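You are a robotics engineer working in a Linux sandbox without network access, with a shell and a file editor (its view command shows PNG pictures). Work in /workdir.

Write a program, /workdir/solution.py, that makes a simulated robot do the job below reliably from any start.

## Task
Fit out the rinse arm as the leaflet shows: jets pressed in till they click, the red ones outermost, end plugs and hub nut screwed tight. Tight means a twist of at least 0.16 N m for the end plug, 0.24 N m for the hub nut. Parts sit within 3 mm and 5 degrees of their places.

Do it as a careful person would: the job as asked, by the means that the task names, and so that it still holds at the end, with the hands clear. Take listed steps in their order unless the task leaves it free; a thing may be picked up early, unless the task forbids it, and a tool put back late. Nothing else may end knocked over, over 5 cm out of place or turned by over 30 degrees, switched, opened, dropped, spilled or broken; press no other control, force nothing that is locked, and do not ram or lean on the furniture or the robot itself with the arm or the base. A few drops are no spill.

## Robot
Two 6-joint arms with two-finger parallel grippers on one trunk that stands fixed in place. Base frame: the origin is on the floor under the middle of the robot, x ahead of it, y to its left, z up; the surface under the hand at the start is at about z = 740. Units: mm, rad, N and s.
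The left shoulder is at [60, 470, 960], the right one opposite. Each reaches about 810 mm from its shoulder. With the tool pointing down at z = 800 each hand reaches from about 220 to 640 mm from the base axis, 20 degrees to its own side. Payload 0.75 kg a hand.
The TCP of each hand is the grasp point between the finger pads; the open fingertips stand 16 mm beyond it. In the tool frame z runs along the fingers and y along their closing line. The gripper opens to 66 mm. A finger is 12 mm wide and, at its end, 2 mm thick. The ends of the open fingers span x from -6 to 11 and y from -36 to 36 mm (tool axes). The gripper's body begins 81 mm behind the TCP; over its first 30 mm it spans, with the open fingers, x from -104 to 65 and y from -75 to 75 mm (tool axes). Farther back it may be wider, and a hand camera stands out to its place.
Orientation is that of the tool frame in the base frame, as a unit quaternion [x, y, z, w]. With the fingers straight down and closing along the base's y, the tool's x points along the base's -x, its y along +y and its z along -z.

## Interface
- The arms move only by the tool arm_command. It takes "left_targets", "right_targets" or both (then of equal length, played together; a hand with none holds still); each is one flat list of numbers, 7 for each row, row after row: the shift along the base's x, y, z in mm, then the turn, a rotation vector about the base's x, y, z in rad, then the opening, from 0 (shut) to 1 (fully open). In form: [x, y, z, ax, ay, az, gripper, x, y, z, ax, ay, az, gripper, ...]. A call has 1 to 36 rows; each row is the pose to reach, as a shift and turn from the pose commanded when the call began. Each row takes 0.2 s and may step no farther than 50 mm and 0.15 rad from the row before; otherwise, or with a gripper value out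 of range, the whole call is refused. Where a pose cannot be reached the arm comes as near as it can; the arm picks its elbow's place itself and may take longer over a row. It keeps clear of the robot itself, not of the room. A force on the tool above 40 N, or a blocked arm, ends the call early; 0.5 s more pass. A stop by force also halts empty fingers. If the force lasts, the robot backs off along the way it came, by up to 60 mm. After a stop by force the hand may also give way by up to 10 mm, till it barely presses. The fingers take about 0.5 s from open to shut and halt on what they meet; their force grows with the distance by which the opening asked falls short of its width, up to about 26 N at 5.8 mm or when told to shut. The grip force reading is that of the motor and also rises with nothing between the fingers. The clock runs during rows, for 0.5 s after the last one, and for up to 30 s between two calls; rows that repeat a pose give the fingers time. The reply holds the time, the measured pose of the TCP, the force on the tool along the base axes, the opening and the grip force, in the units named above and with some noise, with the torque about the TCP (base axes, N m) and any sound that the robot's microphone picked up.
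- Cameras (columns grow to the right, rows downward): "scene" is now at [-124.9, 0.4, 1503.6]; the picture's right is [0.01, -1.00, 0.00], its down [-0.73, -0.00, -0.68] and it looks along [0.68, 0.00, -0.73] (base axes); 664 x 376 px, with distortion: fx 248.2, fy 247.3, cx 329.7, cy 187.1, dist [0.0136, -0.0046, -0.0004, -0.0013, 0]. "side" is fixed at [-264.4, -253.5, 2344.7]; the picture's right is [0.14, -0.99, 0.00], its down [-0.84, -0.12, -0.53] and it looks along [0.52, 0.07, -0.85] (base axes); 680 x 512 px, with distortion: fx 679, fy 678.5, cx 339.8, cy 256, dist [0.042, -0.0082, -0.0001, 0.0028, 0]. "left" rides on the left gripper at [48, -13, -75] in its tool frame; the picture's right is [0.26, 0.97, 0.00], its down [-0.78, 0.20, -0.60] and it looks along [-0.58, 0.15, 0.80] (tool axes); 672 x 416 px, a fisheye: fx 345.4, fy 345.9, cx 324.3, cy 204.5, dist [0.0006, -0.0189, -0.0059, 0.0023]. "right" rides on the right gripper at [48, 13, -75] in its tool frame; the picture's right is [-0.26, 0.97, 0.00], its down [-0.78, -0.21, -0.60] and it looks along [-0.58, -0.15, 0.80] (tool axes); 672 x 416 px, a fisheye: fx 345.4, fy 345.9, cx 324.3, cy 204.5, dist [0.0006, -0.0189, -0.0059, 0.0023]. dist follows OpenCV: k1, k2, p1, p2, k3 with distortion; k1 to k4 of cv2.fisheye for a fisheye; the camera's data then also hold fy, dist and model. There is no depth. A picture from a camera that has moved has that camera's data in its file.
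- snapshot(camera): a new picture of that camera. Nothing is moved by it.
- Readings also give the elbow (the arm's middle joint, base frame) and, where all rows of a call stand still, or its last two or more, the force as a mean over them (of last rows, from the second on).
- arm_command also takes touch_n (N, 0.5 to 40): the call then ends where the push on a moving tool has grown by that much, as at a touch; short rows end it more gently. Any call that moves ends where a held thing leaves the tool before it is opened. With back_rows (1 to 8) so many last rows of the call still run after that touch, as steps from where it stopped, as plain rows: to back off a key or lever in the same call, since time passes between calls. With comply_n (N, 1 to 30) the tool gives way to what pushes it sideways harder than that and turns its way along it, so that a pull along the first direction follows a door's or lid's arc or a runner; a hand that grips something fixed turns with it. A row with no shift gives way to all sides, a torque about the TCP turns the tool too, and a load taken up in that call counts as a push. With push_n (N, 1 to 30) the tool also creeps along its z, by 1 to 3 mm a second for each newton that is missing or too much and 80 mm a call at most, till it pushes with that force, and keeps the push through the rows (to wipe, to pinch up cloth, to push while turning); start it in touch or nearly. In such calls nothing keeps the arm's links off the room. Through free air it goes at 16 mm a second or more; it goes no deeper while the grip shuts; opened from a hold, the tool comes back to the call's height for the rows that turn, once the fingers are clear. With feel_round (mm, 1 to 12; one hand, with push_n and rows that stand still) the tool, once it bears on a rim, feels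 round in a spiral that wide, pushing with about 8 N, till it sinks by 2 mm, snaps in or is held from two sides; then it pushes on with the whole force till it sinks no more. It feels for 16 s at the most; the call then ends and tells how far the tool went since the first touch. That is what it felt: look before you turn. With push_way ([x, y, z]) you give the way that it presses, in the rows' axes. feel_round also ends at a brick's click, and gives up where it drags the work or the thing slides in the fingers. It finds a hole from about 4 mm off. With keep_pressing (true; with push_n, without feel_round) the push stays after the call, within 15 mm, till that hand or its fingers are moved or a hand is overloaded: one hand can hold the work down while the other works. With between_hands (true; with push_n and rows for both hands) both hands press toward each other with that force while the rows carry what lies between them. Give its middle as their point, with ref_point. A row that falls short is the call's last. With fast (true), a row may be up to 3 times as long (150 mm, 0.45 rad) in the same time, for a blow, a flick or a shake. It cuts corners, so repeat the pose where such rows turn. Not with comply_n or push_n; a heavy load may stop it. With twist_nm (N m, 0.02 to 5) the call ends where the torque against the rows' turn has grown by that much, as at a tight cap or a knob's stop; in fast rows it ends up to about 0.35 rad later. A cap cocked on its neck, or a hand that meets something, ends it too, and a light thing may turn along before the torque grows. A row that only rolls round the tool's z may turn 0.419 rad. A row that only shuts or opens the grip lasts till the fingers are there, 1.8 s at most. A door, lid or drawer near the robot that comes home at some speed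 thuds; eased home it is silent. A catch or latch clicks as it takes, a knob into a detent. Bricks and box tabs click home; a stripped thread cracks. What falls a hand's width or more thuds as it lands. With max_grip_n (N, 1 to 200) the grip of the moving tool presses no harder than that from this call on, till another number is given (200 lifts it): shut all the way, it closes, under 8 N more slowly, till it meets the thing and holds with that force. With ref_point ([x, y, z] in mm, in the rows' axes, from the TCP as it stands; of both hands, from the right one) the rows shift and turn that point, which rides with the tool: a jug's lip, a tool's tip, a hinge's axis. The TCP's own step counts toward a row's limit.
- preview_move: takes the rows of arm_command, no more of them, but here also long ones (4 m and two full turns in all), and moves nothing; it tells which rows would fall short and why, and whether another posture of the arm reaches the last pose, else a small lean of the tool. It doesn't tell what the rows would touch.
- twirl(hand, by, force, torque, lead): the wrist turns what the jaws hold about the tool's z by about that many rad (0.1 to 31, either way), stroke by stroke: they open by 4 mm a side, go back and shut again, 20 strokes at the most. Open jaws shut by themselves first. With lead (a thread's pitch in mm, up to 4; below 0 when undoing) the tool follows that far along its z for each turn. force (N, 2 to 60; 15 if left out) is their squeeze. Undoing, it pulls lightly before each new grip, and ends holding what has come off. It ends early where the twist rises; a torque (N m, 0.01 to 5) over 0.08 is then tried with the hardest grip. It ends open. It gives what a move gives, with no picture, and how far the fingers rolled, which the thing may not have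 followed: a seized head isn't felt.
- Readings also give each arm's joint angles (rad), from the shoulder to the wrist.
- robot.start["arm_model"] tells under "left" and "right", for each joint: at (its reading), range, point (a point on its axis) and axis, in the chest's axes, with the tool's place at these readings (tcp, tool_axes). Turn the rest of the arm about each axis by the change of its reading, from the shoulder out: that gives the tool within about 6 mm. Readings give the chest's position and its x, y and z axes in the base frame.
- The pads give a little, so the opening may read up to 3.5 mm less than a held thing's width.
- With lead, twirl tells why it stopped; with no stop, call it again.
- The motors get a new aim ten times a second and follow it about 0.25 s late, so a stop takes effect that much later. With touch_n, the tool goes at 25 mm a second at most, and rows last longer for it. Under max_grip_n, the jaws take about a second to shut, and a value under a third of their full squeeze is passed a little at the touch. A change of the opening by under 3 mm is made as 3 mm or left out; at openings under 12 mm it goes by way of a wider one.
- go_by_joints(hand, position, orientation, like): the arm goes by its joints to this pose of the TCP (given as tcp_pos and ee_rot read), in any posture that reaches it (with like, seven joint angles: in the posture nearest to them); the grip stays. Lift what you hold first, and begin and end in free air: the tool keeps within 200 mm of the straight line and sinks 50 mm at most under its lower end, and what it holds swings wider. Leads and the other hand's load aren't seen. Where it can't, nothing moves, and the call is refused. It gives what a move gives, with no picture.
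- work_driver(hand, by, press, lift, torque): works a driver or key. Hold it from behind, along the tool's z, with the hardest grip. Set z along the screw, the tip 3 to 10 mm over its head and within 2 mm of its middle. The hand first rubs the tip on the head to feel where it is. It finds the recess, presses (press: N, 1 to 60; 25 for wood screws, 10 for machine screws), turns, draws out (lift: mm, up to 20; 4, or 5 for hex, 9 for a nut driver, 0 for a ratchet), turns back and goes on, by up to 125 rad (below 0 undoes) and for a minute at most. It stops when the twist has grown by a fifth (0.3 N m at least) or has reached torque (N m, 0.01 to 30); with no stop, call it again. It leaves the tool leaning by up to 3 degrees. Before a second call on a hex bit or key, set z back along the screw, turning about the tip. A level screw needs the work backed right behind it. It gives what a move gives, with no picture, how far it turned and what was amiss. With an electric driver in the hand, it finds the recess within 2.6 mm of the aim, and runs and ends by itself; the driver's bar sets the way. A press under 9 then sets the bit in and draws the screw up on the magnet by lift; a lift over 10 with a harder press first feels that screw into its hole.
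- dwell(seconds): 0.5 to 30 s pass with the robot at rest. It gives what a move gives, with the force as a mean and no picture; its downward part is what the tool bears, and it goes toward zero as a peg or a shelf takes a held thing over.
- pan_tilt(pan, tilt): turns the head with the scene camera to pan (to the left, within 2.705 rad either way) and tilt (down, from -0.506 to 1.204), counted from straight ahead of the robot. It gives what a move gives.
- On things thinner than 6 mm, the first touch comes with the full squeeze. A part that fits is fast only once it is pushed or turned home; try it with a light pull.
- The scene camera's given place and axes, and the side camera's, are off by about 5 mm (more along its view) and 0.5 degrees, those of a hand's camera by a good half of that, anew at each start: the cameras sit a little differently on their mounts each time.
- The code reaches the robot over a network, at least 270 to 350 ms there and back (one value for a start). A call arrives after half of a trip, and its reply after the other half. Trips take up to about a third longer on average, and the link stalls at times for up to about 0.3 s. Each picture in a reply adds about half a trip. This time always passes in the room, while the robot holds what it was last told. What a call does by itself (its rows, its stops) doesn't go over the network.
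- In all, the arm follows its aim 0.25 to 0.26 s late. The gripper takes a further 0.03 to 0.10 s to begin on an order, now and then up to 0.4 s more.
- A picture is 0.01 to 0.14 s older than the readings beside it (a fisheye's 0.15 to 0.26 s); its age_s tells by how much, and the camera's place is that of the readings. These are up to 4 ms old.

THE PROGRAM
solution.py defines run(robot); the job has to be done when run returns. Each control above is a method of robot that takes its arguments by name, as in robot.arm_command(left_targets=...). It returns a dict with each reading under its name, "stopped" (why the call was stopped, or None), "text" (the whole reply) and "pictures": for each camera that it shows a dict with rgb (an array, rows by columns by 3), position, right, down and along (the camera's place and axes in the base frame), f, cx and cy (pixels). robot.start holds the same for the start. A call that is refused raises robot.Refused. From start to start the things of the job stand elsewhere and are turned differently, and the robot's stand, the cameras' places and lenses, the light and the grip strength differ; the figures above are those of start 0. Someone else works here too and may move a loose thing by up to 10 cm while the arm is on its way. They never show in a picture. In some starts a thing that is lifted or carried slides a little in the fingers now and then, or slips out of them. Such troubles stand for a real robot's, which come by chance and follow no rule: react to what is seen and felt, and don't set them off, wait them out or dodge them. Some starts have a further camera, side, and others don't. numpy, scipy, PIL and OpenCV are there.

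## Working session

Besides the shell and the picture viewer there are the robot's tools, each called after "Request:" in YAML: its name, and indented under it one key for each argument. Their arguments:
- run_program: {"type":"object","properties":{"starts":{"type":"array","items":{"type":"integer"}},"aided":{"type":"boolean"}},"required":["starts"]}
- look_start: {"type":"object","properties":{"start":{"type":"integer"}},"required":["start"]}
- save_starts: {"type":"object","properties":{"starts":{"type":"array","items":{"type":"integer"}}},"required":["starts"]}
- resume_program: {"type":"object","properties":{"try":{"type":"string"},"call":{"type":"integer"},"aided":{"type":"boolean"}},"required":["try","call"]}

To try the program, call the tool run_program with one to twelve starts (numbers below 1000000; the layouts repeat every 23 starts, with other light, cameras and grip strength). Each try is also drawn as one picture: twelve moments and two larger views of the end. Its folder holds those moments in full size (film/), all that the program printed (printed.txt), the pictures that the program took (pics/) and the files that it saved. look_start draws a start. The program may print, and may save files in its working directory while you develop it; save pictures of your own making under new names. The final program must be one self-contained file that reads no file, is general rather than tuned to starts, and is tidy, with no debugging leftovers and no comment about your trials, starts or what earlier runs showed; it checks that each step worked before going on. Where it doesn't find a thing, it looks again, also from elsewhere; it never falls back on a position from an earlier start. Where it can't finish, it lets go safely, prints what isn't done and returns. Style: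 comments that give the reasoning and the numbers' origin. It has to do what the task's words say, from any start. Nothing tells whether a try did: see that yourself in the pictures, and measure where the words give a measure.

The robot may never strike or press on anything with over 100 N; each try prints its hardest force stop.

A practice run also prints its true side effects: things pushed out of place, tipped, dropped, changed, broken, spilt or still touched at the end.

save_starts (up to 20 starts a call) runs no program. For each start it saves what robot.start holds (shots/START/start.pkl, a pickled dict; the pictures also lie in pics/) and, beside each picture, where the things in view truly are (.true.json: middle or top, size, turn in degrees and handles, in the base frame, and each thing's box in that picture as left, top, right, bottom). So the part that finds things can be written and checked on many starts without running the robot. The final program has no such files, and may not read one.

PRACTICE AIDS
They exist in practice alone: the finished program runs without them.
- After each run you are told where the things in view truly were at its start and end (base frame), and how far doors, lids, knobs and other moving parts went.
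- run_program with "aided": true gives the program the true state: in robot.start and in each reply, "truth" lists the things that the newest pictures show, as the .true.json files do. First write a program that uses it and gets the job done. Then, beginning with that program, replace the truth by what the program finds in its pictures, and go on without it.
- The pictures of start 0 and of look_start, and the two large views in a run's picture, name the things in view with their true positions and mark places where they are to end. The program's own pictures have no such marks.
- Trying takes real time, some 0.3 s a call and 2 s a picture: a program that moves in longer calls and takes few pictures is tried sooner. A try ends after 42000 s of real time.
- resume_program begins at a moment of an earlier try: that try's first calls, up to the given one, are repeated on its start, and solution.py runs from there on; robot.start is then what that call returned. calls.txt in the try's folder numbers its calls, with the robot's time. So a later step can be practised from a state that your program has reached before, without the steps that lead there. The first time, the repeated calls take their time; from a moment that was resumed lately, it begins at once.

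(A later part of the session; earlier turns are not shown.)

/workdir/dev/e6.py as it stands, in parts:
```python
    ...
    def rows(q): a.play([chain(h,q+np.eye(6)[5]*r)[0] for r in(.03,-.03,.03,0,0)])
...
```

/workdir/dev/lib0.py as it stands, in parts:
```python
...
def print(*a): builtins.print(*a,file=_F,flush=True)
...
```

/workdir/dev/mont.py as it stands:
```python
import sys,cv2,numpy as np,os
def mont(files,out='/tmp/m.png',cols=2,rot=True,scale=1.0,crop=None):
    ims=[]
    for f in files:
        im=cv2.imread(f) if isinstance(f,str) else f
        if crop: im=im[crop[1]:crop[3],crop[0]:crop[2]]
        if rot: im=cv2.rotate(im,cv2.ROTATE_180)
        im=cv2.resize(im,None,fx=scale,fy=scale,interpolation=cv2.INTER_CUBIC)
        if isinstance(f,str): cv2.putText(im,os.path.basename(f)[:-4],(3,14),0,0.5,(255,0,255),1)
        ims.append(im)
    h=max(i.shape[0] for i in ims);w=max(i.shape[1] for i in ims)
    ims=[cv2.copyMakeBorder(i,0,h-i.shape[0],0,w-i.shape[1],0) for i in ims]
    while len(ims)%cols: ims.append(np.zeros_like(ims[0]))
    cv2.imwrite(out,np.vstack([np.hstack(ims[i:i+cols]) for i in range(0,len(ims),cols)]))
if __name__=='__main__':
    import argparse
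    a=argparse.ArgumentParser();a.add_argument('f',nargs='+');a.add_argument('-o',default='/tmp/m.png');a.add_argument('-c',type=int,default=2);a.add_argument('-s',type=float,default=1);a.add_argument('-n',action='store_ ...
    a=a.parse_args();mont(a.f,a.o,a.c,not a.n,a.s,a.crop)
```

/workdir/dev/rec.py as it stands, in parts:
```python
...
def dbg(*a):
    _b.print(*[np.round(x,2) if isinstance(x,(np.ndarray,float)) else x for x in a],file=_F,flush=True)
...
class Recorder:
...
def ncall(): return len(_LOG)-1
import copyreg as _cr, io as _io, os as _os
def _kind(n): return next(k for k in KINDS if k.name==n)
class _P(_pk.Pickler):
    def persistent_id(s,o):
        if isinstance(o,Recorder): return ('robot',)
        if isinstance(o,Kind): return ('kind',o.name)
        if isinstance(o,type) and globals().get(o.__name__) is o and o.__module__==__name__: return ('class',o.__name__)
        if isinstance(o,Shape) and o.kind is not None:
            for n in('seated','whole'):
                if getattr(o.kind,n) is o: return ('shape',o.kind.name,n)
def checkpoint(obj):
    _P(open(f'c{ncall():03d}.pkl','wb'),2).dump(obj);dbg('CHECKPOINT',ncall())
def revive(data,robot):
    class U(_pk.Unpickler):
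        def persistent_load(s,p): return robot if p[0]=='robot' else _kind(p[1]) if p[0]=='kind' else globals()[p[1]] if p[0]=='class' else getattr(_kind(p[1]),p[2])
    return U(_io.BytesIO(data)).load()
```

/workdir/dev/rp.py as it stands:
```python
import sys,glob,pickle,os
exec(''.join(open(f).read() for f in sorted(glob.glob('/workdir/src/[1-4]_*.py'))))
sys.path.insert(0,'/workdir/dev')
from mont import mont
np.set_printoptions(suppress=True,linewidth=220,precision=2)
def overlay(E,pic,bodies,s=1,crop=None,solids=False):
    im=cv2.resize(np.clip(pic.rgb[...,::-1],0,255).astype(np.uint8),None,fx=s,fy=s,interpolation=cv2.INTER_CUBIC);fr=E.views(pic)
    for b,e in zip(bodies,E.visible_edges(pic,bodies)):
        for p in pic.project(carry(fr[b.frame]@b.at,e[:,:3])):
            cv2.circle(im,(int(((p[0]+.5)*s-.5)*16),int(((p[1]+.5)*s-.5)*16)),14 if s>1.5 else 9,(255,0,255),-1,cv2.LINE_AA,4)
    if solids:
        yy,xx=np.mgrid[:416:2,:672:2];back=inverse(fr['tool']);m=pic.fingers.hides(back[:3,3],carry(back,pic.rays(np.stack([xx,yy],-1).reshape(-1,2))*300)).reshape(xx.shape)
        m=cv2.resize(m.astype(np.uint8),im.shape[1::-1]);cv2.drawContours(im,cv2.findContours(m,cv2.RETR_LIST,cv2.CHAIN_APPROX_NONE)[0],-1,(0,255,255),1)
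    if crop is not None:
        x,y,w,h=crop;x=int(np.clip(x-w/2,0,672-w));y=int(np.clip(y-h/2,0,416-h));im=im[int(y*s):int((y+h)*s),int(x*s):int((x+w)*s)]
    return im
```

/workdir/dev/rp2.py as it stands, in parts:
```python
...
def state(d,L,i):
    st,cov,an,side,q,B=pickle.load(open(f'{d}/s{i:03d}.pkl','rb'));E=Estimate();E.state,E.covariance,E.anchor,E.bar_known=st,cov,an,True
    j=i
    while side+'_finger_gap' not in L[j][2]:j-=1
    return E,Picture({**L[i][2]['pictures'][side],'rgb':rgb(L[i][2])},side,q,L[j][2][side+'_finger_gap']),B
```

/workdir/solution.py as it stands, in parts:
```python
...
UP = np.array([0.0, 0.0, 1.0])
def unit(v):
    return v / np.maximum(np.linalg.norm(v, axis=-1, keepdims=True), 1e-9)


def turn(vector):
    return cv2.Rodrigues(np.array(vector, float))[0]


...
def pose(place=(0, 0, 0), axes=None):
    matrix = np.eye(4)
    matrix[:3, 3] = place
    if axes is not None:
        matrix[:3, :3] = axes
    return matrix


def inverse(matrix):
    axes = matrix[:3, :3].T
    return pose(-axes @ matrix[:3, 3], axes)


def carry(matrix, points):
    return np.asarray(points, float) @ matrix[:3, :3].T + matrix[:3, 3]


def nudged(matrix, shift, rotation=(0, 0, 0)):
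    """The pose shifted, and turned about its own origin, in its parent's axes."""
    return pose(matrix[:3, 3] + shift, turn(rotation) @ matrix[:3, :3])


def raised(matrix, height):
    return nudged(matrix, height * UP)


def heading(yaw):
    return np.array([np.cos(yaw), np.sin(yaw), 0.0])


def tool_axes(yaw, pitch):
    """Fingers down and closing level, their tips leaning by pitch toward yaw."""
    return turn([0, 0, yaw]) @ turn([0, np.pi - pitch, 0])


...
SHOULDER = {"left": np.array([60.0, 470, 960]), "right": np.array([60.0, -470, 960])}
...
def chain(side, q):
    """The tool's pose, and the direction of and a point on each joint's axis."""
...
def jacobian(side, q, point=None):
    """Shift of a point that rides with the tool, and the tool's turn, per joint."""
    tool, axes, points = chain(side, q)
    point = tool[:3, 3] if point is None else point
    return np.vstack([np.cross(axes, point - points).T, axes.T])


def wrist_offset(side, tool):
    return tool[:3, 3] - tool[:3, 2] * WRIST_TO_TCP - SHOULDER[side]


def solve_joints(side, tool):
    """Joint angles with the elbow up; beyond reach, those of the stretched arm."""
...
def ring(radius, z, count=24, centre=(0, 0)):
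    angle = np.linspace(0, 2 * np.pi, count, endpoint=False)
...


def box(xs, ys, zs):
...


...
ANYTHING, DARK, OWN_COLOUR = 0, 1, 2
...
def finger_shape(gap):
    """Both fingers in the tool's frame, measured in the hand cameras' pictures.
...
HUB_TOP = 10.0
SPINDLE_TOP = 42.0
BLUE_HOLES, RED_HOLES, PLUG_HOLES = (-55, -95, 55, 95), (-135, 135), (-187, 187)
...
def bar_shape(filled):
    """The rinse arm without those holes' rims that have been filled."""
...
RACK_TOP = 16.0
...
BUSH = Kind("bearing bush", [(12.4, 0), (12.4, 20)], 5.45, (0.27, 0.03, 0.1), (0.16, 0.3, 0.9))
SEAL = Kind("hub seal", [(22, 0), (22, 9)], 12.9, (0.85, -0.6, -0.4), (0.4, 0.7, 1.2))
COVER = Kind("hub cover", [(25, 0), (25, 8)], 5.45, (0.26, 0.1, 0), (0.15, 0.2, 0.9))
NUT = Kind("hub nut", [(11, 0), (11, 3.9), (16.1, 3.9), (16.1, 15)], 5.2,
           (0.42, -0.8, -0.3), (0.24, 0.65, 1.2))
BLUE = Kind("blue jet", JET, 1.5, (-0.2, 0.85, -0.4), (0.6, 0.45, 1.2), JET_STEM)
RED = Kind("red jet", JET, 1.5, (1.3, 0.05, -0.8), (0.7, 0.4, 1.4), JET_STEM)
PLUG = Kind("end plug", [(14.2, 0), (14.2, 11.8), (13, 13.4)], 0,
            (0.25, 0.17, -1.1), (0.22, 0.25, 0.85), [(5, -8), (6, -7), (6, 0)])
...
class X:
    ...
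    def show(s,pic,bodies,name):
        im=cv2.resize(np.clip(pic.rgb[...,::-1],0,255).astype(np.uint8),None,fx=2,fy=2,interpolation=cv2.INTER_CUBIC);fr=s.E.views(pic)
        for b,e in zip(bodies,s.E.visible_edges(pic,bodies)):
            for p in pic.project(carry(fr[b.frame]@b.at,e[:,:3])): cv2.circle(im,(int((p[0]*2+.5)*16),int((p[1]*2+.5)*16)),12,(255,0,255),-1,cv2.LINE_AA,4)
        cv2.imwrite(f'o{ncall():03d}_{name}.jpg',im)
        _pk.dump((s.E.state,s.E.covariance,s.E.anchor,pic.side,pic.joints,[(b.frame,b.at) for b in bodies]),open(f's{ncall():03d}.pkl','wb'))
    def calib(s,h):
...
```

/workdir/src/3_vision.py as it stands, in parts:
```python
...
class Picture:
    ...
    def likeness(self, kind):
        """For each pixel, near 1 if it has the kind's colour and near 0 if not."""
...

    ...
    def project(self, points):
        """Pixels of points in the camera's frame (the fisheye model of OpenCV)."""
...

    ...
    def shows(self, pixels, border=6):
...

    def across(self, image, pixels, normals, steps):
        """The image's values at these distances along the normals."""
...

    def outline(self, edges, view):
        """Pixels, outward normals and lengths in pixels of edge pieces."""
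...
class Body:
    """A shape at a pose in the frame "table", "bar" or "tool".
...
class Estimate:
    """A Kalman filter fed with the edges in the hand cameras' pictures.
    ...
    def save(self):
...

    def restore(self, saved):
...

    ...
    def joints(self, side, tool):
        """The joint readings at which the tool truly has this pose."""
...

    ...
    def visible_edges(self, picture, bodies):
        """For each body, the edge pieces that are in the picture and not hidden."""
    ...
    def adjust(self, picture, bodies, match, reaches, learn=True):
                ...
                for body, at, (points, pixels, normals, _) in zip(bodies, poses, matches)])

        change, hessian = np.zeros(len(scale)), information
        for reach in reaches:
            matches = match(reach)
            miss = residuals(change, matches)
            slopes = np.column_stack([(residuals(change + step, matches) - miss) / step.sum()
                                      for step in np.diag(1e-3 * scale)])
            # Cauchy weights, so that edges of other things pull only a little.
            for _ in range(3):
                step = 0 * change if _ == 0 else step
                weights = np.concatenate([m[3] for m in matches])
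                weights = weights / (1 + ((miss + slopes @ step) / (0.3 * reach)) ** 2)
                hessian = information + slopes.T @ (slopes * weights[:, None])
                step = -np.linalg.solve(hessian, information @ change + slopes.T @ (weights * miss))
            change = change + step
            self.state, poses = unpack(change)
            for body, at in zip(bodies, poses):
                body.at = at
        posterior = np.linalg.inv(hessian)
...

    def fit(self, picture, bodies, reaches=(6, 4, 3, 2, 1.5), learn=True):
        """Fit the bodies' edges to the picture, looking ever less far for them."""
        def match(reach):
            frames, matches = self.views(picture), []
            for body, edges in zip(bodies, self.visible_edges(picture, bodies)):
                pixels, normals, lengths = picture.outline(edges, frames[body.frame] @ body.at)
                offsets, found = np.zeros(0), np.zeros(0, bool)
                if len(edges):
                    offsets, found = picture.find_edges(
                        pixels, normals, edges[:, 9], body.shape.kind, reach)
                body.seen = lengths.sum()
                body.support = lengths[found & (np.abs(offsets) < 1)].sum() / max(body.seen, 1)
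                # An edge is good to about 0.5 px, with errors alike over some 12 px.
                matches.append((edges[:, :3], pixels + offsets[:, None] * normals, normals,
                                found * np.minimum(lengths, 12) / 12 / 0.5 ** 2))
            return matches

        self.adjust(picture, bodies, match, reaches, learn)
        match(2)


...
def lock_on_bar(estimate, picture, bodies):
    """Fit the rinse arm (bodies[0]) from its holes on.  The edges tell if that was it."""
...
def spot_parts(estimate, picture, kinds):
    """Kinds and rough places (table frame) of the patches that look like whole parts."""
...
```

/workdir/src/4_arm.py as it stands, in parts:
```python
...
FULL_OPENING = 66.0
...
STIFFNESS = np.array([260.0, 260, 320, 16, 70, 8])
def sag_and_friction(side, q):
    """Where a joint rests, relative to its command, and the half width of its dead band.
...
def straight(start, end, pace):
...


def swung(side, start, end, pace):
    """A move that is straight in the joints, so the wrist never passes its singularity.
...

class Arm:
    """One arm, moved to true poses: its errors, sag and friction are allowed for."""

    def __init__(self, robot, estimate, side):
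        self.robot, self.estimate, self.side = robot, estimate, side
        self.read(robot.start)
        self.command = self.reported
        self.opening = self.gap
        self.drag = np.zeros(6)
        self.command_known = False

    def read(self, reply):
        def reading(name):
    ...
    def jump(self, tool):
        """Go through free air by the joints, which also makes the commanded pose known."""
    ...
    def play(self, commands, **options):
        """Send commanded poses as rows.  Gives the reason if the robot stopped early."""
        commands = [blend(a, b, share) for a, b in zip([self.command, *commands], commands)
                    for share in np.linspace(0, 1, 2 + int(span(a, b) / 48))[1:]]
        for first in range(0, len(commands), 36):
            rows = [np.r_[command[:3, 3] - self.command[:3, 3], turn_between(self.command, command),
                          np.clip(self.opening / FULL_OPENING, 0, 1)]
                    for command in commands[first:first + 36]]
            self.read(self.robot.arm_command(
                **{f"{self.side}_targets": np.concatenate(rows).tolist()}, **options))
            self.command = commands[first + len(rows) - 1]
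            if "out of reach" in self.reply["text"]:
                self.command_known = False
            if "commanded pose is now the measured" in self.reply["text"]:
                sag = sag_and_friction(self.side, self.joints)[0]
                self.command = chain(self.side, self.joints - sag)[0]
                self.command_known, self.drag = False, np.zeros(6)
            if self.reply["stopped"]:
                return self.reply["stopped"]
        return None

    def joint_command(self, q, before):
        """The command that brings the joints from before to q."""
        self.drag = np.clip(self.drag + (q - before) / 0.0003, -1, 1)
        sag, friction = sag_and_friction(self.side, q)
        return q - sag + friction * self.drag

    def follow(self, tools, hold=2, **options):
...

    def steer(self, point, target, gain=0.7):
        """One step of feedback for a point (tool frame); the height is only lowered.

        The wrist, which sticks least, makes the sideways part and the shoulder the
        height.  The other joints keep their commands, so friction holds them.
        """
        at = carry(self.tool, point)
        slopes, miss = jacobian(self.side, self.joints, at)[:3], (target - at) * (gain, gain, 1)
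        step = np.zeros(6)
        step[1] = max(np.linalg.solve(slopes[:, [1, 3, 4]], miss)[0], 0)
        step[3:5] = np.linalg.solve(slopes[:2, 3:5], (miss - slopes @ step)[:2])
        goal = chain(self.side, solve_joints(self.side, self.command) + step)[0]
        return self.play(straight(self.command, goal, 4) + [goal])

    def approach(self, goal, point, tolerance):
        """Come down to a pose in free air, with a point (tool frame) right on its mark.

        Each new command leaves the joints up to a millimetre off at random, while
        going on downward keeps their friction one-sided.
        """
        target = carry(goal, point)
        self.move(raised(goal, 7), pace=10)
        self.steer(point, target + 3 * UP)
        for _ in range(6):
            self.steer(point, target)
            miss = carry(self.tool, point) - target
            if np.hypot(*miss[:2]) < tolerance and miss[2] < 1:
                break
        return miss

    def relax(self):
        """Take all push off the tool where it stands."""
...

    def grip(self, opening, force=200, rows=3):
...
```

```bash
cd /workdir; grep -h -B2 'passed its limit' runs/0{12,13,18,21,22}_*/log.txt | cut -c1-200
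python - <<'E'
import re
p='src/3_vision.py';s=open(p).read()
s=s.replace("""            # Cauchy weights, so that edges of other things pull only a little.
            for _ in range(3):
                step = 0 * change if _ == 0 else step
""","""            # Cauchy weights, so that edges of other things pull only a little.
            step = np.zeros(len(scale))
            for _ in range(3):
""")
s=s.replace("""    def fit(self, picture, bodies, reaches""",'''    def seek(self, picture, body, shifts, others=()):
        """Move a body by that shift which best lays its outline around its colour."""
        view = self.views(picture)[body.frame]
        edges = self.visible_edges(picture, [body, *others])[0]
        edges = edges[edges[:, 9] == OWN_COLOUR]
        if len(edges):
            normals = np.tile(picture.outline(edges, view @ body.at)[1], (len(shifts), 1))
            points = (carry(body.at, edges[:, :3]) + shifts[:, None]).reshape(-1, 3)
            sides = picture.project(carry(view, points)), normals, np.array([-2.5, 2.5])
            step = np.linalg.norm(np.diff(picture.across(picture.rgb, *sides), axis=1)[:, 0], axis=1)
            inner, outer = picture.across(picture.likeness(body.shape.kind), *sides).T
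            merit = np.sqrt(step) * (0.2 + np.maximum(inner - outer, 0))
            merit = merit.reshape(len(shifts), -1).mean(1)
            # Of shifts that look alike, as those along the sight line do, the least wins.
            best = np.argmax(merit * (1 - 0.01 * np.linalg.norm(shifts, axis=1)))
            body.at = nudged(body.at, shifts[best])

    def fit(self, picture, bodies, reaches''')
open(p,'w').write(s)
p='src/4_arm.py';s=open(p).read()
s=s.replace('''class Arm:
''','''class Trouble(Exception):
    """A step did not go as planned."""


class Arm:
''')
s=s.replace('''"""Send commanded poses as rows.  Gives the reason if the robot stopped early."""''','''"""Send commanded poses as rows."""''')
s=s.replace('''                return self.reply["stopped"]
        return None
''','''                raise Trouble(self.reply["stopped"])
''')
s=s.replace('''            if "out of reach" in self.reply["text"]:
''','''            self.clicked |= "heard: snap" in self.reply["text"]
            if "out of reach" in self.reply["text"]:
''')
s=s.replace('''        self.command_known = False

    def read''','''        self.command_known = self.clicked = False

    def read''')
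a=s.index('    def joint_command');b=s.index('    def steer')
s=s[:a]+'''    def follow(self, tools, push=0, point=(0, 0, 0), hold=2):
        """Pass through true poses, bearing down at a point (tool frame) with push newtons."""
        commands, before = [], self.joints
        for tool in tools:
            q = self.estimate.joints(self.side, tool)
            spring = -jacobian(self.side, q, carry(tool, point))[2] * push / 1000 / STIFFNESS
            self.drag = np.clip(self.drag + (q - before) / 0.0003, -1, 1)
            sag, friction = sag_and_friction(self.side, q)
            commands.append(chain(self.side, q - sag + friction * self.drag + spring)[0])
            before = q
        self.play(commands + commands[-1:] * hold)

    def move(self, goal, pace=32):
        self.follow(straight(self.tool, goal, pace))

    def travel(self, goal, level):
        """Up to a level that clears everything on the table, across, and down to goal."""
        up, over = (raised(tool, max(level - tool[2, 3], 0)) for tool in (self.tool, goal))
        if not self.command_known:
            self.move(up)
            self.jump(up)
        self.follow(straight(self.tool, up, 40) + swung(self.side, up, over, 40)
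                    + straight(over, goal, 30))

    def press(self, tool, point, forces):
        """Bear straight down at a point (tool frame), with each of the forces for a row.

        Each joint is commanded beyond its place by just its share of the load, so the
        tool neither leans nor slides aside.
        """
        q = self.estimate.joints(self.side, tool)
        sag, friction = sag_and_friction(self.side, q)
        spring = -jacobian(self.side, q, carry(tool, point))[2] / 1000 / STIFFNESS
        self.play([chain(self.side, q - sag + force * spring
                         + friction * np.clip(force * spring / 0.002, -1, 1))[0]
                   for force in [*forces, forces[-1], forces[-1]]])

'''+s[b:]
s=s.replace("        return self.play(straight(self.command, goal, 4) + [goal])","        self.play(straight(self.command, goal, 4) + [goal])")
open(p,'w').write(s)
E
cat > src/5_stance.py <<'E'
# ----------------------------------------------------------------------------
# Choosing how to hold the hand
# ----------------------------------------------------------------------------

PINCH = np.array([5.0, 0, 16])  # the middle of the fingertips in the tool's frame
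PITCHES = np.radians(np.arange(10, 51, 4))
YAW_STEP = np.radians(5)


def pinch(place, yaw, pitch):
    """The tool's pose with the fingertips (7 mm wide) reaching down to place."""
    axes = tool_axes(yaw, pitch)
    return pose(place + 3.5 * np.sin(pitch) * UP - axes @ PINCH, axes)


def hand_points(gap):
    """Points all over the fingers, the rail, the camera and the motor (tool frame)."""
    solids = finger_shape(gap).corners + [
        box((-25, 25), (-75, 75), (-115, -85)), box((40, 65), (-28, 28), (-98, -72)),
        box((-107, -55), (-35, 35), (-150, -107))]
    shares = np.linspace(0, 1, 7)[:, None, None, None]
    points = np.vstack([(c + shares * (c[:, None] - c)).reshape(-1, 3) for c in solids])
    return points[np.unique(np.round(points / 5), axis=0, return_index=True)[1]]


def clearance(points, posts):
    """Least distance of points from upright posts (rows of x, y, radius and top)."""
    points = points[points[:, 2] < posts[:, 3].max(initial=0) + 10, None]
    beside = np.linalg.norm(points[..., :2] - posts[:, :2], axis=2) - posts[:, 2]
    return np.maximum(beside, points[..., 2] - posts[:, 3]).min(initial=10)


def strain(side, tool):
    """Cost of a posture; each of its parts is 1 at about half way to what is impossible.

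    The arm is straight at a reach of 606 mm, the wrist is singular where its middle
    joint is 0, and the joints beside that one end at 3.05 rad.
    """
    q = solve_joints(side, tool)
    reach = np.linalg.norm(wrist_offset(side, tool))
    excess = [(reach - 570) / 15, (260 - reach) / 30, (0.5 - q[4]) / 0.2, (q[4] - 1.8) / 0.2,
              (abs(q[3]) - 1.5) / 0.8, (abs(q[5]) - 2) / 0.5]
    return (np.maximum(excess, 0) ** 2).sum()


class Site:
    """Where the fingertips are to be, how far apart, among which posts, and how far
    the hand is to turn about them there."""

    def __init__(self, place, gap, posts, sweep=0.0):
        self.place, self.points, self.sweep = place, hand_points(gap), sweep
        near = np.linalg.norm(posts[:, :2] - place[:2], axis=1) < 170 + posts[:, 2]
        self.posts = posts[near & (posts[:, 3] > place[2])]

    def best_yaw(self, side, pitch):
        """The least cost at this pitch, and the yaw at which a clockwise sweep begins."""
        x, y, _ = self.place - SHOULDER[side]
        aside = YAW_STEP * np.arange(-22, 23)
        tools = [pinch(self.place, np.arctan2(y, x) + angle, pitch) for angle in aside]
        room = np.array([clearance(carry(tool, self.points), self.posts) for tool in tools])
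        costs = [strain(side, tool) for tool in tools] + 0.2 * aside ** 2 + ((10 - room) / 5) ** 2
        costs = ndimage.maximum_filter1d(costs, 1 + round(self.sweep / YAW_STEP),
                                         mode="constant", cval=np.inf)
        return costs.min(), np.arctan2(y, x) + aside[costs.argmin()] + self.sweep / 2


class Stance:
    """The best way for one arm to work at some sites in turn.

    A part keeps its lean in the fingers, so one pitch has to serve at all of them.
    """

    def __init__(self, side, sites):
        self.side, self.cost = side, np.inf
        for pitch in PITCHES:
            costs, yaws = zip(*(site.best_yaw(side, pitch) for site in sites))
            if sum(costs) + pitch ** 2 < self.cost:
                self.cost, self.pitch, self.yaws = sum(costs) + pitch ** 2, pitch, yaws


E
cat > src/6_job.py <<'E'
# ----------------------------------------------------------------------------
# The job
# ----------------------------------------------------------------------------

class Way:
    """How a kind of part is fitted.  Heights are those of its origin over the bar.

    It first touches its hole or the spindle at mouth, slides freely down to rest, and
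    is pressed or screwed from there to home.  It is held with the fingertips at tip
    over its origin, and pressed on its top with the fingertips press_gap apart.
    """

    def __init__(self, mouth, rest, home, tip=2, squeeze=200, press_gap=0, twist=0):
        self.mouth, self.rest, self.home, self.tip = mouth, rest, home, tip
        self.squeeze, self.press_gap, self.twist = squeeze, press_gap, twist


WAYS = {
    BUSH: Way(SPINDLE_TOP, 8, 1, tip=6, press_gap=15.5),
    # The seal is rubber: 2 N holds it and leaves it round.
    SEAL: Way(21, 17, HUB_TOP, squeeze=2, press_gap=33),
    COVER: Way(SPINDLE_TOP, 21, 21, press_gap=30),
    NUT: Way(SPINDLE_TOP, 37.3, 29, tip=5, twist=0.24),
    BLUE: Way(7.8, 0.5, 0),
    RED: Way(7.8, 0.5, 0),
    PLUG: Way(8, 5, 0, tip=3, twist=0.16),
}
# The leaflet's order, with each part's place along the bar.
STEPS = ([(kind, 0) for kind in (BUSH, SEAL, COVER, NUT)] + [(BLUE, y) for y in BLUE_HOLES]
         + [(RED, y) for y in RED_HOLES] + [(PLUG, y) for y in PLUG_HOLES])
THREAD_PITCH = 1.5
STROKE = np.radians(90)  # brings the fingers back onto flats of the eight-sided nut
FEASIBLE = 6  # a stance that costs more than this is out of reach or touches something

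# Views of the rinse arm from three sides for each hand: the place along the bar that
# the fingers point at, yaw and pitch in degrees, and the distance.
BAR_VIEWS = {"right": [(-60, 70, 25, 100), (40, 20, 40, 110), (-120, -30, 15, 100)],
             "left": [(130, -25, 35, 230), (135, -5, 40, 110), (150, -70, 45, 100)]}
# Overviews of the table: distance from the shoulder, bearing inward and pitch in degrees.
LOOKOUTS = [[(450, 35, 15), (430, 0, 5), (290, 35, -10), (420, 60, 0)],
            [(300, 5, -10), (300, 60, -10), (520, 20, 15), (400, -25, 0), (520, 55, 15)]]


def lookout(side, distance, bearing, pitch):
    yaw = np.radians(bearing) * -np.sign(SHOULDER[side][1])
    return pose(SHOULDER[side] + distance * heading(yaw), tool_axes(yaw, np.radians(pitch)))


def lattice(first, second, count):
    """Shifts on a grid spanned by two steps."""
    steps = np.arange(-count, count + 1)
    return np.array([i * np.array(first) + j * np.array(second) for i in steps for j in steps], float)


def opening_for(kind, margin=9):
    return min(2 * (kind.radius + margin), FULL_OPENING)


class Job:
    def __init__(self, robot):
        self.estimate = Estimate()
        self.arms = {side: Arm(robot, self.estimate, side) for side in SHOULDER}
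        self.arm = self.arms["left"]
        self.todo = list(STEPS)
        self.loose, self.fitted, self.held = [], [], None
        self.overviews, self.calibrated = [], set()

    # -- Places ---------------------------------------------------------------

    def on_bar(self, y, z=0.0):
        return carry(self.estimate.frame("bar"), [0, y, z])

    def where(self, body):
        frame = self.arm.tool if body.frame == "tool" else self.estimate.frame(body.frame)
        return carry(frame, body.at[:3, 3])

    def bar_bodies(self, *covered):
        filled = [round(body.at[1, 3]) for body in self.fitted] + list(covered)
        return [Body(bar_shape(filled), "bar"), *self.fitted]

    def posts(self, without=None):
        """All that stands on the table, as upright posts (x, y, radius, top)."""
        bar, table = self.on_bar(0)[2], self.estimate.frame("table")[2, 3]
        posts = [(*self.on_bar(y)[:2], 40, bar) for y in range(-200, 201, 20)]
        posts += [(*self.on_bar(0)[:2], 27, bar + HUB_TOP)]
        for body in self.loose + self.fitted:
            kind, (x, y, z) = body.shape.kind, self.where(body)
            if body is not without and not (body.frame == "bar" and without == round(body.at[1, 3])):
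                posts.append((x, y, kind.radius, z + kind.height))
            if kind.stem and body.frame == "table":
                posts.append((x, y, 38, table + RACK_TOP))
        return np.array(posts)

    def travel(self, goal):
        # At this level a held part passes some 30 mm over the spindle.
        self.arm.travel(goal, self.on_bar(0, SPINDLE_TOP + 62)[2])

    def park(self):
        self.travel(pose(SHOULDER[self.arm.side] + (270, 0, 0), tool_axes(0, 0)))

    def use(self, side):
        """Only one arm is over the work at a time."""
        if side != self.arm.side:
            self.park()
            self.arm = self.arms[side]

    # -- Finding things -------------------------------------------------------

    def calibrate(self):
        """Learn this arm's and its camera's errors from the fingers and the rinse arm."""
        def locks_from(tool):
            self.travel(tool)
            picture = self.arm.picture()
            self.estimate.fit(picture, [Body(picture.fingers, "tool")], (20, 14, 8, 4, 2))
            bodies = self.bar_bodies()  #D
            ok = lock_on_bar(self.estimate, picture, bodies); show(self, picture, bodies, "cal", ok, self.estimate.state[36:])  #D
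            return ok  #D
            return lock_on_bar(self.estimate, picture, self.bar_bodies())

        side = self.arm.side
        if not self.estimate.bar_known and not any(
                locks_from(lookout(side, *view)) for views in LOOKOUTS for view in views):
            raise Trouble("the rinse arm is not to be seen")
        locks = 0
        for y, yaw, pitch, distance in BAR_VIEWS[side]:
            axes = tool_axes(np.radians(yaw), np.radians(pitch))
            locks += locks_from(pose(self.on_bar(y) - distance * axes[:, 2], axes))
        if locks < 2:
            self.estimate.bar_known = side != "right"
            raise Trouble(f"the {side} camera does not make out the rinse arm")
        self.calibrated.add(side)

    def notice(self, picture):
        """Add the parts that a picture shows to the loose ones."""
        bar = inverse(self.estimate.frame("bar"))
        for kind, place in spot_parts(self.estimate, picture, {kind for kind, _ in self.todo}):
            body = Body(kind.seated, "table", pose(place), (5, 5, 0.3, 0, 0, 0))
            self.estimate.fit(picture, [body], (3, 2, 1.5), learn=False)
            place = self.where(body)
            on_rinse_arm = (np.abs(carry(bar, place)[:2]) < (40, 235)).all()
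            reachable = min(np.linalg.norm(place - at) for at in SHOULDER.values()) < 810
            rivals = [b for b in self.loose if np.linalg.norm((self.where(b) - place)[:2]) < 20]
            dbg("   spot", kind.name, place, body.support, round(body.seen), on_rinse_arm, reachable, len(rivals))  #D
            if (body.support > 0.6 and reachable and not on_rinse_arm
                    and all(b.support ** 4 * b.seen < body.support ** 4 * body.seen for b in rivals)):
                self.loose = [b for b in self.loose if b not in rivals] + [body]

    def survey(self):
        """Look the table over afresh, from more and more places till all parts are seen."""
        self.loose, self.overviews = [], []
        sides = ["right", "left"] if not self.calibrated else sorted(SHOULDER, key=self.arm.side.__ne__)
        for views in LOOKOUTS:
            for side in sides:
                self.use(side)
                if side not in self.calibrated:
                    self.calibrate()
                for view in views:
                    self.travel(lookout(side, *view))
                    picture = self.arm.picture()
                    self.estimate.fit(picture, self.bar_bodies(), (4, 3, 2, 1.5))
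                    self.overviews.append((picture, self.estimate.views(picture)["base"]))
                    self.notice(picture)
                    show(self, picture, self.loose + self.bar_bodies(), "survey")  #D
                    seen = [body.shape.kind for body in self.loose]
                    wanted = [kind for kind, _ in self.todo]
                    if all(seen.count(kind) >= wanted.count(kind) for kind in wanted):
                        return

    def find(self, kind):
        if not any(body.shape.kind is kind for body in self.loose):
            self.survey()
        parts = [body for body in self.loose if body.shape.kind is kind]
        if not parts:
            raise Trouble(f"no {kind.name} is to be seen")
        return parts

    def refit(self, body, shifts, others=()):
        """Fit a body that is about where it is thought to be to a new picture."""
        picture = self.arm.picture()
        before = self.estimate.save()
        was = body.at[:3, 3]  #D
        self.estimate.seek(picture, body, shifts, others)
        sought = body.at[:3, 3] - was  #D
        self.estimate.fit(picture, [body, *others])
        show(self, picture, [body, *others], "held" if body is self.held else body.frame, "seek", sought, "moved", body.at[:3, 3] - was)  #D
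        if body.support < 0.5 or body.seen < 60:
            self.estimate.restore(before)
            raise Trouble(f"the {body.shape.kind.name} is not where it was thought to be")

    def refit_held(self, *others):
        self.refit(self.held, lattice((1.5, 0, 0), (0, 0, 1.5), 7), others)

    def measure(self, kind, y, low, high):
        """The height of the part that stands at this place on the bar."""
        body = Body(kind.seated, "bar", pose([0, y, (low + high) / 2]), (1, 1, 2, 0.02, 0.02, 0))
        shifts = np.linspace(low - high, high - low, 1 + int(high - low))[:, None] / 2 * UP
        self.refit(body, shifts, self.bar_bodies(y))
        if np.hypot(body.at[0, 3], body.at[1, 3] - y) > 2.5:
            raise Trouble(f"the {kind.name} stands beside its place")
        return body.at[2, 3]

    # -- Picking and setting down ---------------------------------------------

    def site(self, kind, place, without=None, sweep=0.0):
        return Site(place + WAYS[kind].tip * UP, opening_for(kind), self.posts(without), sweep)

    def seat_site(self, kind, y):
        way = WAYS[kind]
        place = self.on_bar(y, way.home if way.twist else way.rest)
        site = self.site(kind, place, without=y, sweep=STROKE * bool(way.twist))
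        site.points = hand_points(opening_for(kind, 5))
        return site

    def pick(self, part, yaw, pitch):
        arm, kind = self.arm, part.shape.kind

        def grasp():
            return pinch(self.where(part) + WAYS[kind].tip * UP, yaw, pitch)

        self.loose.remove(part)
        arm.opening = opening_for(kind)
        self.travel(raised(grasp(), 80))
        # Seen from a little behind, the part lies clear of the fingers.
        for back, count in ((60, 7), (28, 2)):
            arm.move(nudged(grasp(), back * (0.6 * UP - 0.5 * grasp()[:3, 2])), pace=20)
            self.refit(part, lattice((2, 0, 0), (0, 2, 0), count))
        miss = arm.approach(grasp(), PINCH, 1)
        dbg("   approach", miss)  #D
        self.refit(part, np.zeros((1, 3)))
        # Closing fingers centre the part between them.
        at = inverse(arm.tool) @ pose(self.where(part))
        at[1, 3] = 0
        arm.grip(0, WAYS[kind].squeeze)
        dbg("   gap", arm.gap)  #D
        if not -5 < arm.gap - 2 * kind.radius < 2:
            raise Trouble(f"the fingers missed the {kind.name}")
        self.held = Body(kind.whole, "tool", at, (2, 1, 2, 0.03, 0.08, 0.03))
        arm.move(raised(grasp(), 12), pace=6)
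        arm.move(raised(grasp(), 60), pace=20)
        self.refit_held()

    def holding_at(self, place, yaw, pitch):
        """The tool's pose that puts the held part upright at place."""
        axes = tool_axes(yaw, pitch)
        lean = np.cross(axes @ self.held.at[:3, 2], UP)
        axes = turn(unit(lean) * np.arcsin(np.linalg.norm(lean))) @ axes
        return pose(place - axes @ self.held.at[:3, 3], axes)

    def descend(self, target):
        """Lower the held part to target in steps of 2 mm, or till it bears on something.

        The soft arm presses with about 1.3 N for each millimetre that it lags, and a
        part stays put in the fingers up to about 5 N.
        """
        lag = 0
        while lag < 3.5 and (height := self.where(self.held)[2]) > target[2]:
            self.arm.steer(self.held.at[:3, 3], np.r_[target[:2], height - 2], 0.5)
            lag = max(lag + 2 - height + self.where(self.held)[2], 0)
            dbg("   down", self.where(self.held) - target, lag, self.arm.force)  #D

    def release(self, kind):
        self.arm.relax()
        self.arm.grip(opening_for(kind, 5))
        self.held = None

    def set_down(self, spot, yaw, pitch):
        kind = self.held.shape.kind
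        self.travel(self.holding_at(spot + 20 * UP, yaw, pitch))
        self.refit_held()
        self.arm.move(self.holding_at(spot + 5 * UP, yaw, pitch), pace=8)
        self.descend(spot - 2 * UP)
        place = carry(inverse(self.estimate.frame("table")), self.where(self.held))
        self.release(kind)
        self.arm.move(raised(self.arm.tool, 40), pace=12)
        self.loose.append(Body(kind.seated, "table", pose([*place[:2], 0]), (5, 5, 0.3, 0, 0, 0)))
        return self.loose[-1]

    def free_spots(self, radius):
        """Bare places on the table, those within easy reach of both arms first."""
        posts, spots = self.posts(), []
        for spot in carry(self.estimate.frame("table"), (430, 0, 0) + lattice((20, 0, 0), (0, 20, 0), 6)):
            room = (np.linalg.norm(posts[:, :2] - spot[:2], axis=1) - posts[:, 2]).min() - radius
            bare = np.zeros(24, bool)
            for picture, view in self.overviews:
                pixels = picture.project(carry(view, spot + ring(radius + 8, 0)))
                shown = picture.shows(pixels)
                bare[shown] |= picture.table[tuple(pixels[shown, ::-1].astype(int).T)]
            reach = max(np.linalg.norm((spot - at)[:2]) for at in SHOULDER.values())
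            if room > 15 and bare.all():
                spots.append((max(reach, 590) - min(room, 60), spot))
        return [spot for _, spot in sorted(spots, key=lambda entry: entry[0])]

    def hand_over(self, part, taker, seat):
        """Have the other arm put a part where the arm that fits it can reach it."""
        kind, giver = part.shape.kind, "left" if taker == "right" else "right"
        source, plans = self.site(kind, self.where(part), without=part), []
        for spot in self.free_spots(kind.radius)[:12:3]:
            site = self.site(kind, spot, without=part)
            plans.append((Stance(giver, [source, site]), Stance(taker, [site, seat]), spot))
        plans = [plan for plan in plans if max(plan[0].cost, plan[1].cost) < FEASIBLE]
        if kind.stem or not plans:
            raise Trouble(f"the {kind.name} is out of reach")
        give, _, spot = min(plans, key=lambda plan: plan[0].cost + plan[1].cost)
        dbg("hand over", spot, give.cost, _.cost, np.degrees(give.pitch), np.degrees(give.yaws))  #D
        self.use(giver)
        if giver not in self.calibrated:
            self.calibrate()
        self.pick(part, give.yaws[0], give.pitch)
        return self.set_down(spot, give.yaws[1], give.pitch)

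    def fetch(self, kind, y):
        """Pick the part that is best within reach.  Gives the yaw and pitch to fit it with."""
        seat = self.seat_site(kind, y)
        side = min(SHOULDER, key=lambda side: np.linalg.norm(seat.place - SHOULDER[side]))

        def plan(part):
            return Stance(side, [self.site(kind, self.where(part), without=part), seat]), part

        stance, part = min(map(plan, self.find(kind)), key=lambda entry: entry[0].cost)
        if stance.cost > FEASIBLE:
            stance, part = plan(self.hand_over(part, side, seat))
        dbg("stance", side, stance.cost, np.degrees(stance.pitch), np.degrees(stance.yaws), self.where(part))  #D
        self.use(side)
        self.pick(part, stance.yaws[0], stance.pitch)
        return stance.yaws[1], stance.pitch

    # -- Fitting --------------------------------------------------------------

    def enter(self, kind, y, yaw, pitch):
        """Lead the held part into its hole or onto the spindle, down to where it rests."""
        arm, way = self.arm, WAYS[kind]
        entered = max(way.mouth - 3.5, (way.mouth + way.rest) / 2)
        self.travel(self.holding_at(self.on_bar(y, way.mouth + 15), yaw, pitch))
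        # The chamfers take up about 1.2 mm; after a miss the aim is varied by as much.
        for aside in [0 * UP] * 2 + [1.2 * heading(yaw + angle) for angle in np.pi * np.array([0, 1, 0.5, 1.5])]:
            self.refit_held(*self.bar_bodies())
            miss = arm.approach(self.holding_at(self.on_bar(y, way.mouth + 2.5) + aside, yaw, pitch),
                                self.held.at[:3, 3], 0.6)
            dbg("   approach", miss)  #D
            self.descend(self.on_bar(y, entered - 1) + aside)
            self.refit_held(*self.bar_bodies(y))
            dbg("   entered?", self.where(self.held) - self.on_bar(y), entered)  #D
            if self.where(self.held)[2] < self.on_bar(y, entered)[2]:
                arm.move(self.holding_at(self.on_bar(y, way.rest), yaw, pitch), pace=4)
                return
            arm.move(self.holding_at(self.on_bar(y, way.mouth + 12), yaw, pitch), pace=8)
        raise Trouble(f"the {kind.name} does not go in")

    def bear_down(self, tool, point, most):
        """Press ever harder, up to most newtons or till something clicks."""
        for force in range(4, most + 1, 4):
            if not self.arm.clicked:
                self.arm.press(tool, point, np.linspace(force - 3, force, 3))
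                dbg("   press", force, carry(self.arm.tool, point) - carry(tool, point), self.arm.force, self.arm.gap)  #D

    def press_home(self, kind, y):
        """Press on the part's top with the fingertips till it is home."""
        arm, way = self.arm, WAYS[kind]
        top = self.on_bar(y, way.home + kind.height)
        stance = Stance(arm.side, [Site(top, way.press_gap, self.posts(without=y))])
        # The fingertips' lower corner is what touches, so that goes over the middle.
        corner = PINCH + (3, 0, 0)
        axes = tool_axes(stance.yaws[0], stance.pitch)
        tool = pose(top - axes @ corner, axes)
        self.travel(raised(tool, 35))
        height = self.measure(kind, y, way.home, way.mouth) - way.home
        arm.grip(way.press_gap)
        arm.approach(raised(tool, height + 3), corner, 1)
        arm.move(tool, pace=3)
        self.bear_down(tool, corner, 28)
        arm.relax()
        arm.move(raised(tool, 35), pace=10)
        arm.grip(opening_for(kind))

    def push_fit(self, kind, y, yaw, pitch):
        arm, way = self.arm, WAYS[kind]
        if self.held:
            if kind.stem:
                self.bear_down(self.holding_at(self.on_bar(y), yaw, pitch), self.held.at[:3, 3], 20)
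            self.release(kind)
            arm.move(raised(arm.tool, 35), pace=10)
        if (not arm.clicked) if kind.stem else way.rest > way.home:
            self.press_home(kind, y)
        if self.measure(kind, y, way.home, way.mouth) > way.home + 1.3:
            self.press_home(kind, y)
            if self.measure(kind, y, way.home, way.mouth) > way.home + 1.3:
                raise Trouble(f"the {kind.name} does not go home")
        if kind.stem and not arm.clicked:
            raise Trouble(f"the {kind.name} did not click")

    def twist(self, y):
        """The torque that the part at this place sets against a clockwise turn."""
        lever = self.arm.tool[:3, 3] - self.on_bar(y)
        return (self.arm.torque + np.cross(lever, self.arm.force) / 1000)[2]

    def screw(self, kind, y, yaw, pitch):
        """Turn the part down its thread stroke by stroke, till it resists enough."""
        arm, way = self.arm, WAYS[kind]
        yaws = yaw - np.linspace(0, STROKE, 13)
        drop = THREAD_PITCH * STROKE / (2 * np.pi)

        def at(height, angle):
            return pinch(self.on_bar(y, height + way.tip), angle, pitch)

        if self.held:
            arm.follow([self.holding_at(self.on_bar(y, way.rest), angle, pitch) for angle in yaws],
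                       push=3, point=self.held.at[:3, 3], hold=3)
            self.release(kind)
        height, idle, firm_strokes = way.rest, None, 0
        for count in range(int((way.rest - way.home) / drop) + 12):
            arm.follow([at(height + 1, angle) for angle in yaws[::-1]])
            height = self.measure(kind, y, height - 1, height + 1)
            near = height < way.home + 1.3
            if near and idle is None:
                # The joints' friction reads as torque too; open fingers show how much.
                idle = []
                for angle in yaws[1:]:
                    arm.follow([at(height + 1, angle)])
                    idle.append(self.twist(y))
                dbg("   idle ", np.array(idle))  #D
                continue
            for _ in range(2):
                arm.steer(PINCH, carry(at(height, yaw), PINCH))
            dbg("   regrip", carry(arm.tool, PINCH) - carry(at(height, yaw), PINCH))  #D
            arm.grip(0)
            if not -5 < arm.gap - 2 * kind.radius < 2:
                raise Trouble(f"the fingers missed the {kind.name}")
            rises = []
            if near:
                for angle, friction in zip(yaws[1:], idle):
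                    arm.follow([at(height - drop / 2, angle)])
                    rises.append(self.twist(y) - friction)
                    if rises[-1] > 1.3 * way.twist and kind is NUT:
                        break
                dbg("   rises", np.array(rises), arm.gap)  #D
            else:
                arm.follow([at(height - drop / 2, angle) for angle in yaws],
                           push=3 * (height > way.rest - 1), point=PINCH, hold=3)
            self.release(kind)
            height -= drop
            firm_strokes += near and max(rises) > 1.3 * way.twist
            if firm_strokes >= (1 if kind is NUT else 3):
                arm.move(raised(arm.tool, 35), pace=10)
                return
        raise Trouble(f"the {kind.name} does not get tight")

    def fit(self, kind, y):
        self.arm.clicked = False
        yaw, pitch = self.fetch(kind, y)
        self.arm.clicked = False
        self.enter(kind, y, yaw, pitch)
        (self.screw if WAYS[kind].twist else self.push_fit)(kind, y, yaw, pitch)
        self.fitted.append(Body(kind.seated, "bar", pose([0, y, WAYS[kind].home])))

    def work(self):
        while self.todo:
            checkpoint(self); dbg("=== STEP", self.todo[0][0].name, self.todo[0][1], self.arm.reply["t"])  #D
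            for attempt in range(3):
                try:
                    self.fit(*self.todo[0])
                    break
                except Trouble as trouble:
                    dbg("!!! TROUBLE", trouble); print("TROUBLE", self.todo[0][0].name, trouble); checkpoint(self)  #D
                    if self.held and self.arm.gap > 5:
                        return
                    self.held = None
                    self.arm.grip(FULL_OPENING)
                    self.survey()
            else:
                return
            self.todo.pop(0)
        self.park()


def run(robot):
    robot = Recorder(robot)  #D
    job = Job(robot)
    job.work()
    print("Not done:", [kind.name for kind, _ in job.todo])
E
cat >> dev/rec.py <<'E'
def true_near(job,name,near):
    r=job.arm.robot;c=[t for t in (r.truth or []) if name.split()[-1] in t['name'] and 'rack' not in t['name']]
    if not c: return ''
    t=min(c,key=lambda t:np.hypot(t['centre'][0]-near[0],t['centre'][1]-near[1]));return f"T{np.round(np.subtract(t['centre'],near),0)} {t.get('tilt','')}"
def show(job,pic,bodies,name,*notes):
    E=job.estimate;b=bodies[0]
    _pk.dump((E.state,E.covariance,E.anchor,pic.side,pic.joints,[(b.frame,b.at,b.shape.kind and b.shape.kind.name,b.shape.kind and b.shape is b.shape.kind.whole) for b in bodies]),open(f's{ncall():03d}.pkl','wb'))
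    if name=='survey': return dbg(ncall(),name,pic.side,[x.shape.kind.name[:5] for x in bodies if x.frame=='table'])
    k=b.shape.kind;t=''
    if k:
        w=(job.arm.tool if b.frame=='tool' else E.frame(b.frame))@b.at
        t=f"{np.round(b.at[:3,3],1)} lean{np.round(np.degrees(w[:2,2]),1)} "+true_near(job,k.name,carry(w,[0,0,(k.height-(8 if k.stem else 0))/2]))
    dbg(ncall(),name,t,'sup',' '.join(f'{x.support:.2f}/{x.seen:.0f}' for x in bodies[:2]),*notes)
E
python - <<'E'
p='/workdir/dev/rec.py';s=open(p).read()
s=s.replace("""        if isinstance(o,Recorder): return ('robot',)
""","""        if isinstance(o,Recorder): return ('robot',)
        if isinstance(o,dict) and 'rgb' in o: return ('none',)
""").replace("return robot if p[0]=='robot' else","return None if p[0]=='none' else robot if p[0]=='robot' else")
s=s.replace("""    _P(open(f'c{ncall():03d}.pkl','wb'),2).dump(obj);dbg('CHECKPOINT',ncall())""","""    import copy
    o=copy.copy(obj);o.overviews=[]
    for p,v in obj.overviews:
        p=copy.copy(p);p.rgb=p.colours=p.likenesses=None;o.overviews.append((p,v))
    _P(open(f'c{ncall():03d}.pkl','wb'),4).dump(o);dbg('CHECKPOINT',ncall())""")
open(p,'w').write(s)
E
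cat > dev/build.sh <<'E'
#!/bin/bash
# usage: build.sh [extra.py]   (dev build with recorder)   |   build.sh final
cd /workdir
if [ "$1" = final ]; then cat src/[1-9]_*.py | grep -v '#D$' > solution.py
else cat src/[1-9]_*.py dev/rec.py "$@" > solution.py; fi
python -m py_compile solution.py
E
dev/build.sh; sed -i 's#src/\[1-4\]_#src/[1-9]_#' dev/rp.py
cat > dev/t6.py <<'E'
from rp import *
import time
j=Job.__new__(Job);j.estimate=Estimate();j.estimate.state[36:38]=585,-150;j.loose=[];j.fitted=[]
for kind,y in STEPS:
    t=time.time();seat=j.seat_site(kind,y);side=min(SHOULDER,key=lambda s:np.linalg.norm(seat.place-SHOULDER[s]));st=Stance(side,[seat]);
    tool=pinch(seat.place,st.yaws[0],st.pitch)
    print(kind.name,y,side,round(st.cost,2),np.degrees(st.pitch).round(),np.degrees(st.yaws),'room',round(clearance(carry(tool,seat.points),seat.posts),1),'reach',round(np.linalg.norm(wrist_offset(side,tool))),solve_joints(side,tool)[3:],round(time.time()-t,2),len(seat.points))
    j.fitted.append(Body(kind.seated,'bar',pose([0,y,WAYS[kind].home])))
E
cd dev; python t6.py
```

```text
bearing bush 0 right 0.06 14.0 [31.36] room 10.0 reach 569 [ 0.    1.04 -0.  ] 0.06 1173
hub seal 0 right 0.06 14.0 [31.36] room 10.0 reach 569 [ 0.    1.05 -0.  ] 0.06 1163
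hub cover 0 right 0.06 14.0 [31.36] room 10.0 reach 570 [ 0.    1.06 -0.  ] 0.06 1311
hub nut 0 right 0.27 22.0 [76.36] room 10.0 reach 566 [ 0.34  1.07 -1.01] 0.06 1215
blue jet -55 right 0.1 10.0 [56.78] room 9.5 reach 561 [ 0.1   1.09 -0.59] 0.09 1281
blue jet -95 right 0.05 10.0 [43.2] room 10.0 reach 542 [ 0.07  1.   -0.41] 0.09 1281
blue jet 55 right 0.76 42.0 [-14.46] room 8.6 reach 565 [-0.81  0.94  1.48] 0.1 1281
blue jet 95 right 0.58 34.0 [8.33] room 8.0 reach 571 [-0.48  0.79  0.89] 0.1 1281
red jet -135 right 0.07 10.0 [44.41] room 10.0 reach 528 [ 0.09  0.96 -0.51] 0.1 1281
red jet 135 right 0.89 42.0 [15.91] room 7.2 reach 571 [-0.62  0.63  0.94] 0.1 1281
end plug -187 right 0.15 10.0 [59.22] room 10.0 reach 520 [ 0.16  0.97 -0.91] 0.07 1281
end plug 187 left 2.4 42.0 [5.49] room 10.0 reach 590 [ 0.72  0.97 -1.27] 0.07 1281
```

Request:
run_program:
  starts: [0]
  aided: true

```text
start 0: the program ran to its end; ended at 153 s after 57 calls; force stops 1, the hardest at 40 N; side effects: ra bush is still touched; picture: runs/023_start0/film.png
truly, at the start (base frame, mm): bearing bush middle [490.0, 129.0, 750.0], turned -87.0 degrees; hub seal middle [687.0, 166.0, 744.0], turned -125.0 degrees; hub cover middle [687.0, -425.0, 744.0], turned -95.0 degrees; red drive jet middle [386.0, -105.0, 760.0], turned -88.0 degrees; blue fan jet middle [384.0, -60.0, 760.0], turned -88.0 degrees; blue fan jet middle [388.0, -150.0, 760.0], turned -88.0 degrees; blue fan jet middle [396.0, -284.0, 760.0], turned -93.0 degrees; blue fan jet middle [398.0, -239.0, 760.0], turned -93.0 degrees; red drive jet middle [394.0, -329.0, 760.0], turned -93.0 degrees; end plug middle [382.0, -5.0, 759.0], turned -88.0 degrees; end plug middle [391.0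, -384.0, 759.0], turned -93.0 degrees; hub nut middle [599.0, -435.0, 747.0], turned -127.0 degrees; left jet rack middle [385.0, -75.0, 748.0], turned -88.0 degrees; right jet rack middle [395.0, -314.0, 748.0], turned -93.0 degrees; rinse arm middle [585.0, -150.0, 785.0], turned -90.0 degrees
truly, at the end (base frame, mm): bearing bush middle [561.0, -118.0, 846.0], turned -137.0 degrees; hub seal middle [687.0, 166.0, 744.0], turned -125.0 degrees; hub cover middle [687.0, -425.0, 744.0], turned -95.0 degrees; red drive jet middle [386.0, -105.0, 760.0], turned -88.0 degrees; blue fan jet middle [384.0, -60.0, 760.0], turned -88.0 degrees; blue fan jet middle [388.0, -150.0, 760.0], turned -88.0 degrees; blue fan jet middle [396.0, -284.0, 760.0], turned -93.0 degrees; blue fan jet middle [398.0, -239.0, 760.0], turned -93.0 degrees; red drive jet middle [394.0, -329.0, 760.0], turned -93.0 degrees; end plug middle [382.0, -5.0, 759.0], turned -88.0 degrees; end plug middle [391.0, -384.0, 759.0], turned -93.0 degrees; hub nut middle [599.0, -435.0, 747.0], turned -127.0 degrees; rinse arm middle [585.0, -150.0, 785.0], turned -90.0 degrees; left jet rack middle [385.0, -75.0, 748.0], turned -88.0 degrees; right jet rack middle [395.0, -314.0, 748.0], turned -93.0 degrees; leaflet middle [846.0, -74.0, 873.0], turned -92.0 degrees
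TROUBLE bearing bush stopped in row 5 (left hand): the force on the tool passed its limit at 40 N (the readings are from after the stop); the commanded pose is now the measured one
Not done: ['bearing bush', 'hub seal', 'hub cover', 'hub nut', 'blue jet', 'blue jet', 'blue jet', 'blue jet', 'red jet', 'red jet', 'end plug', 'end plug']
```

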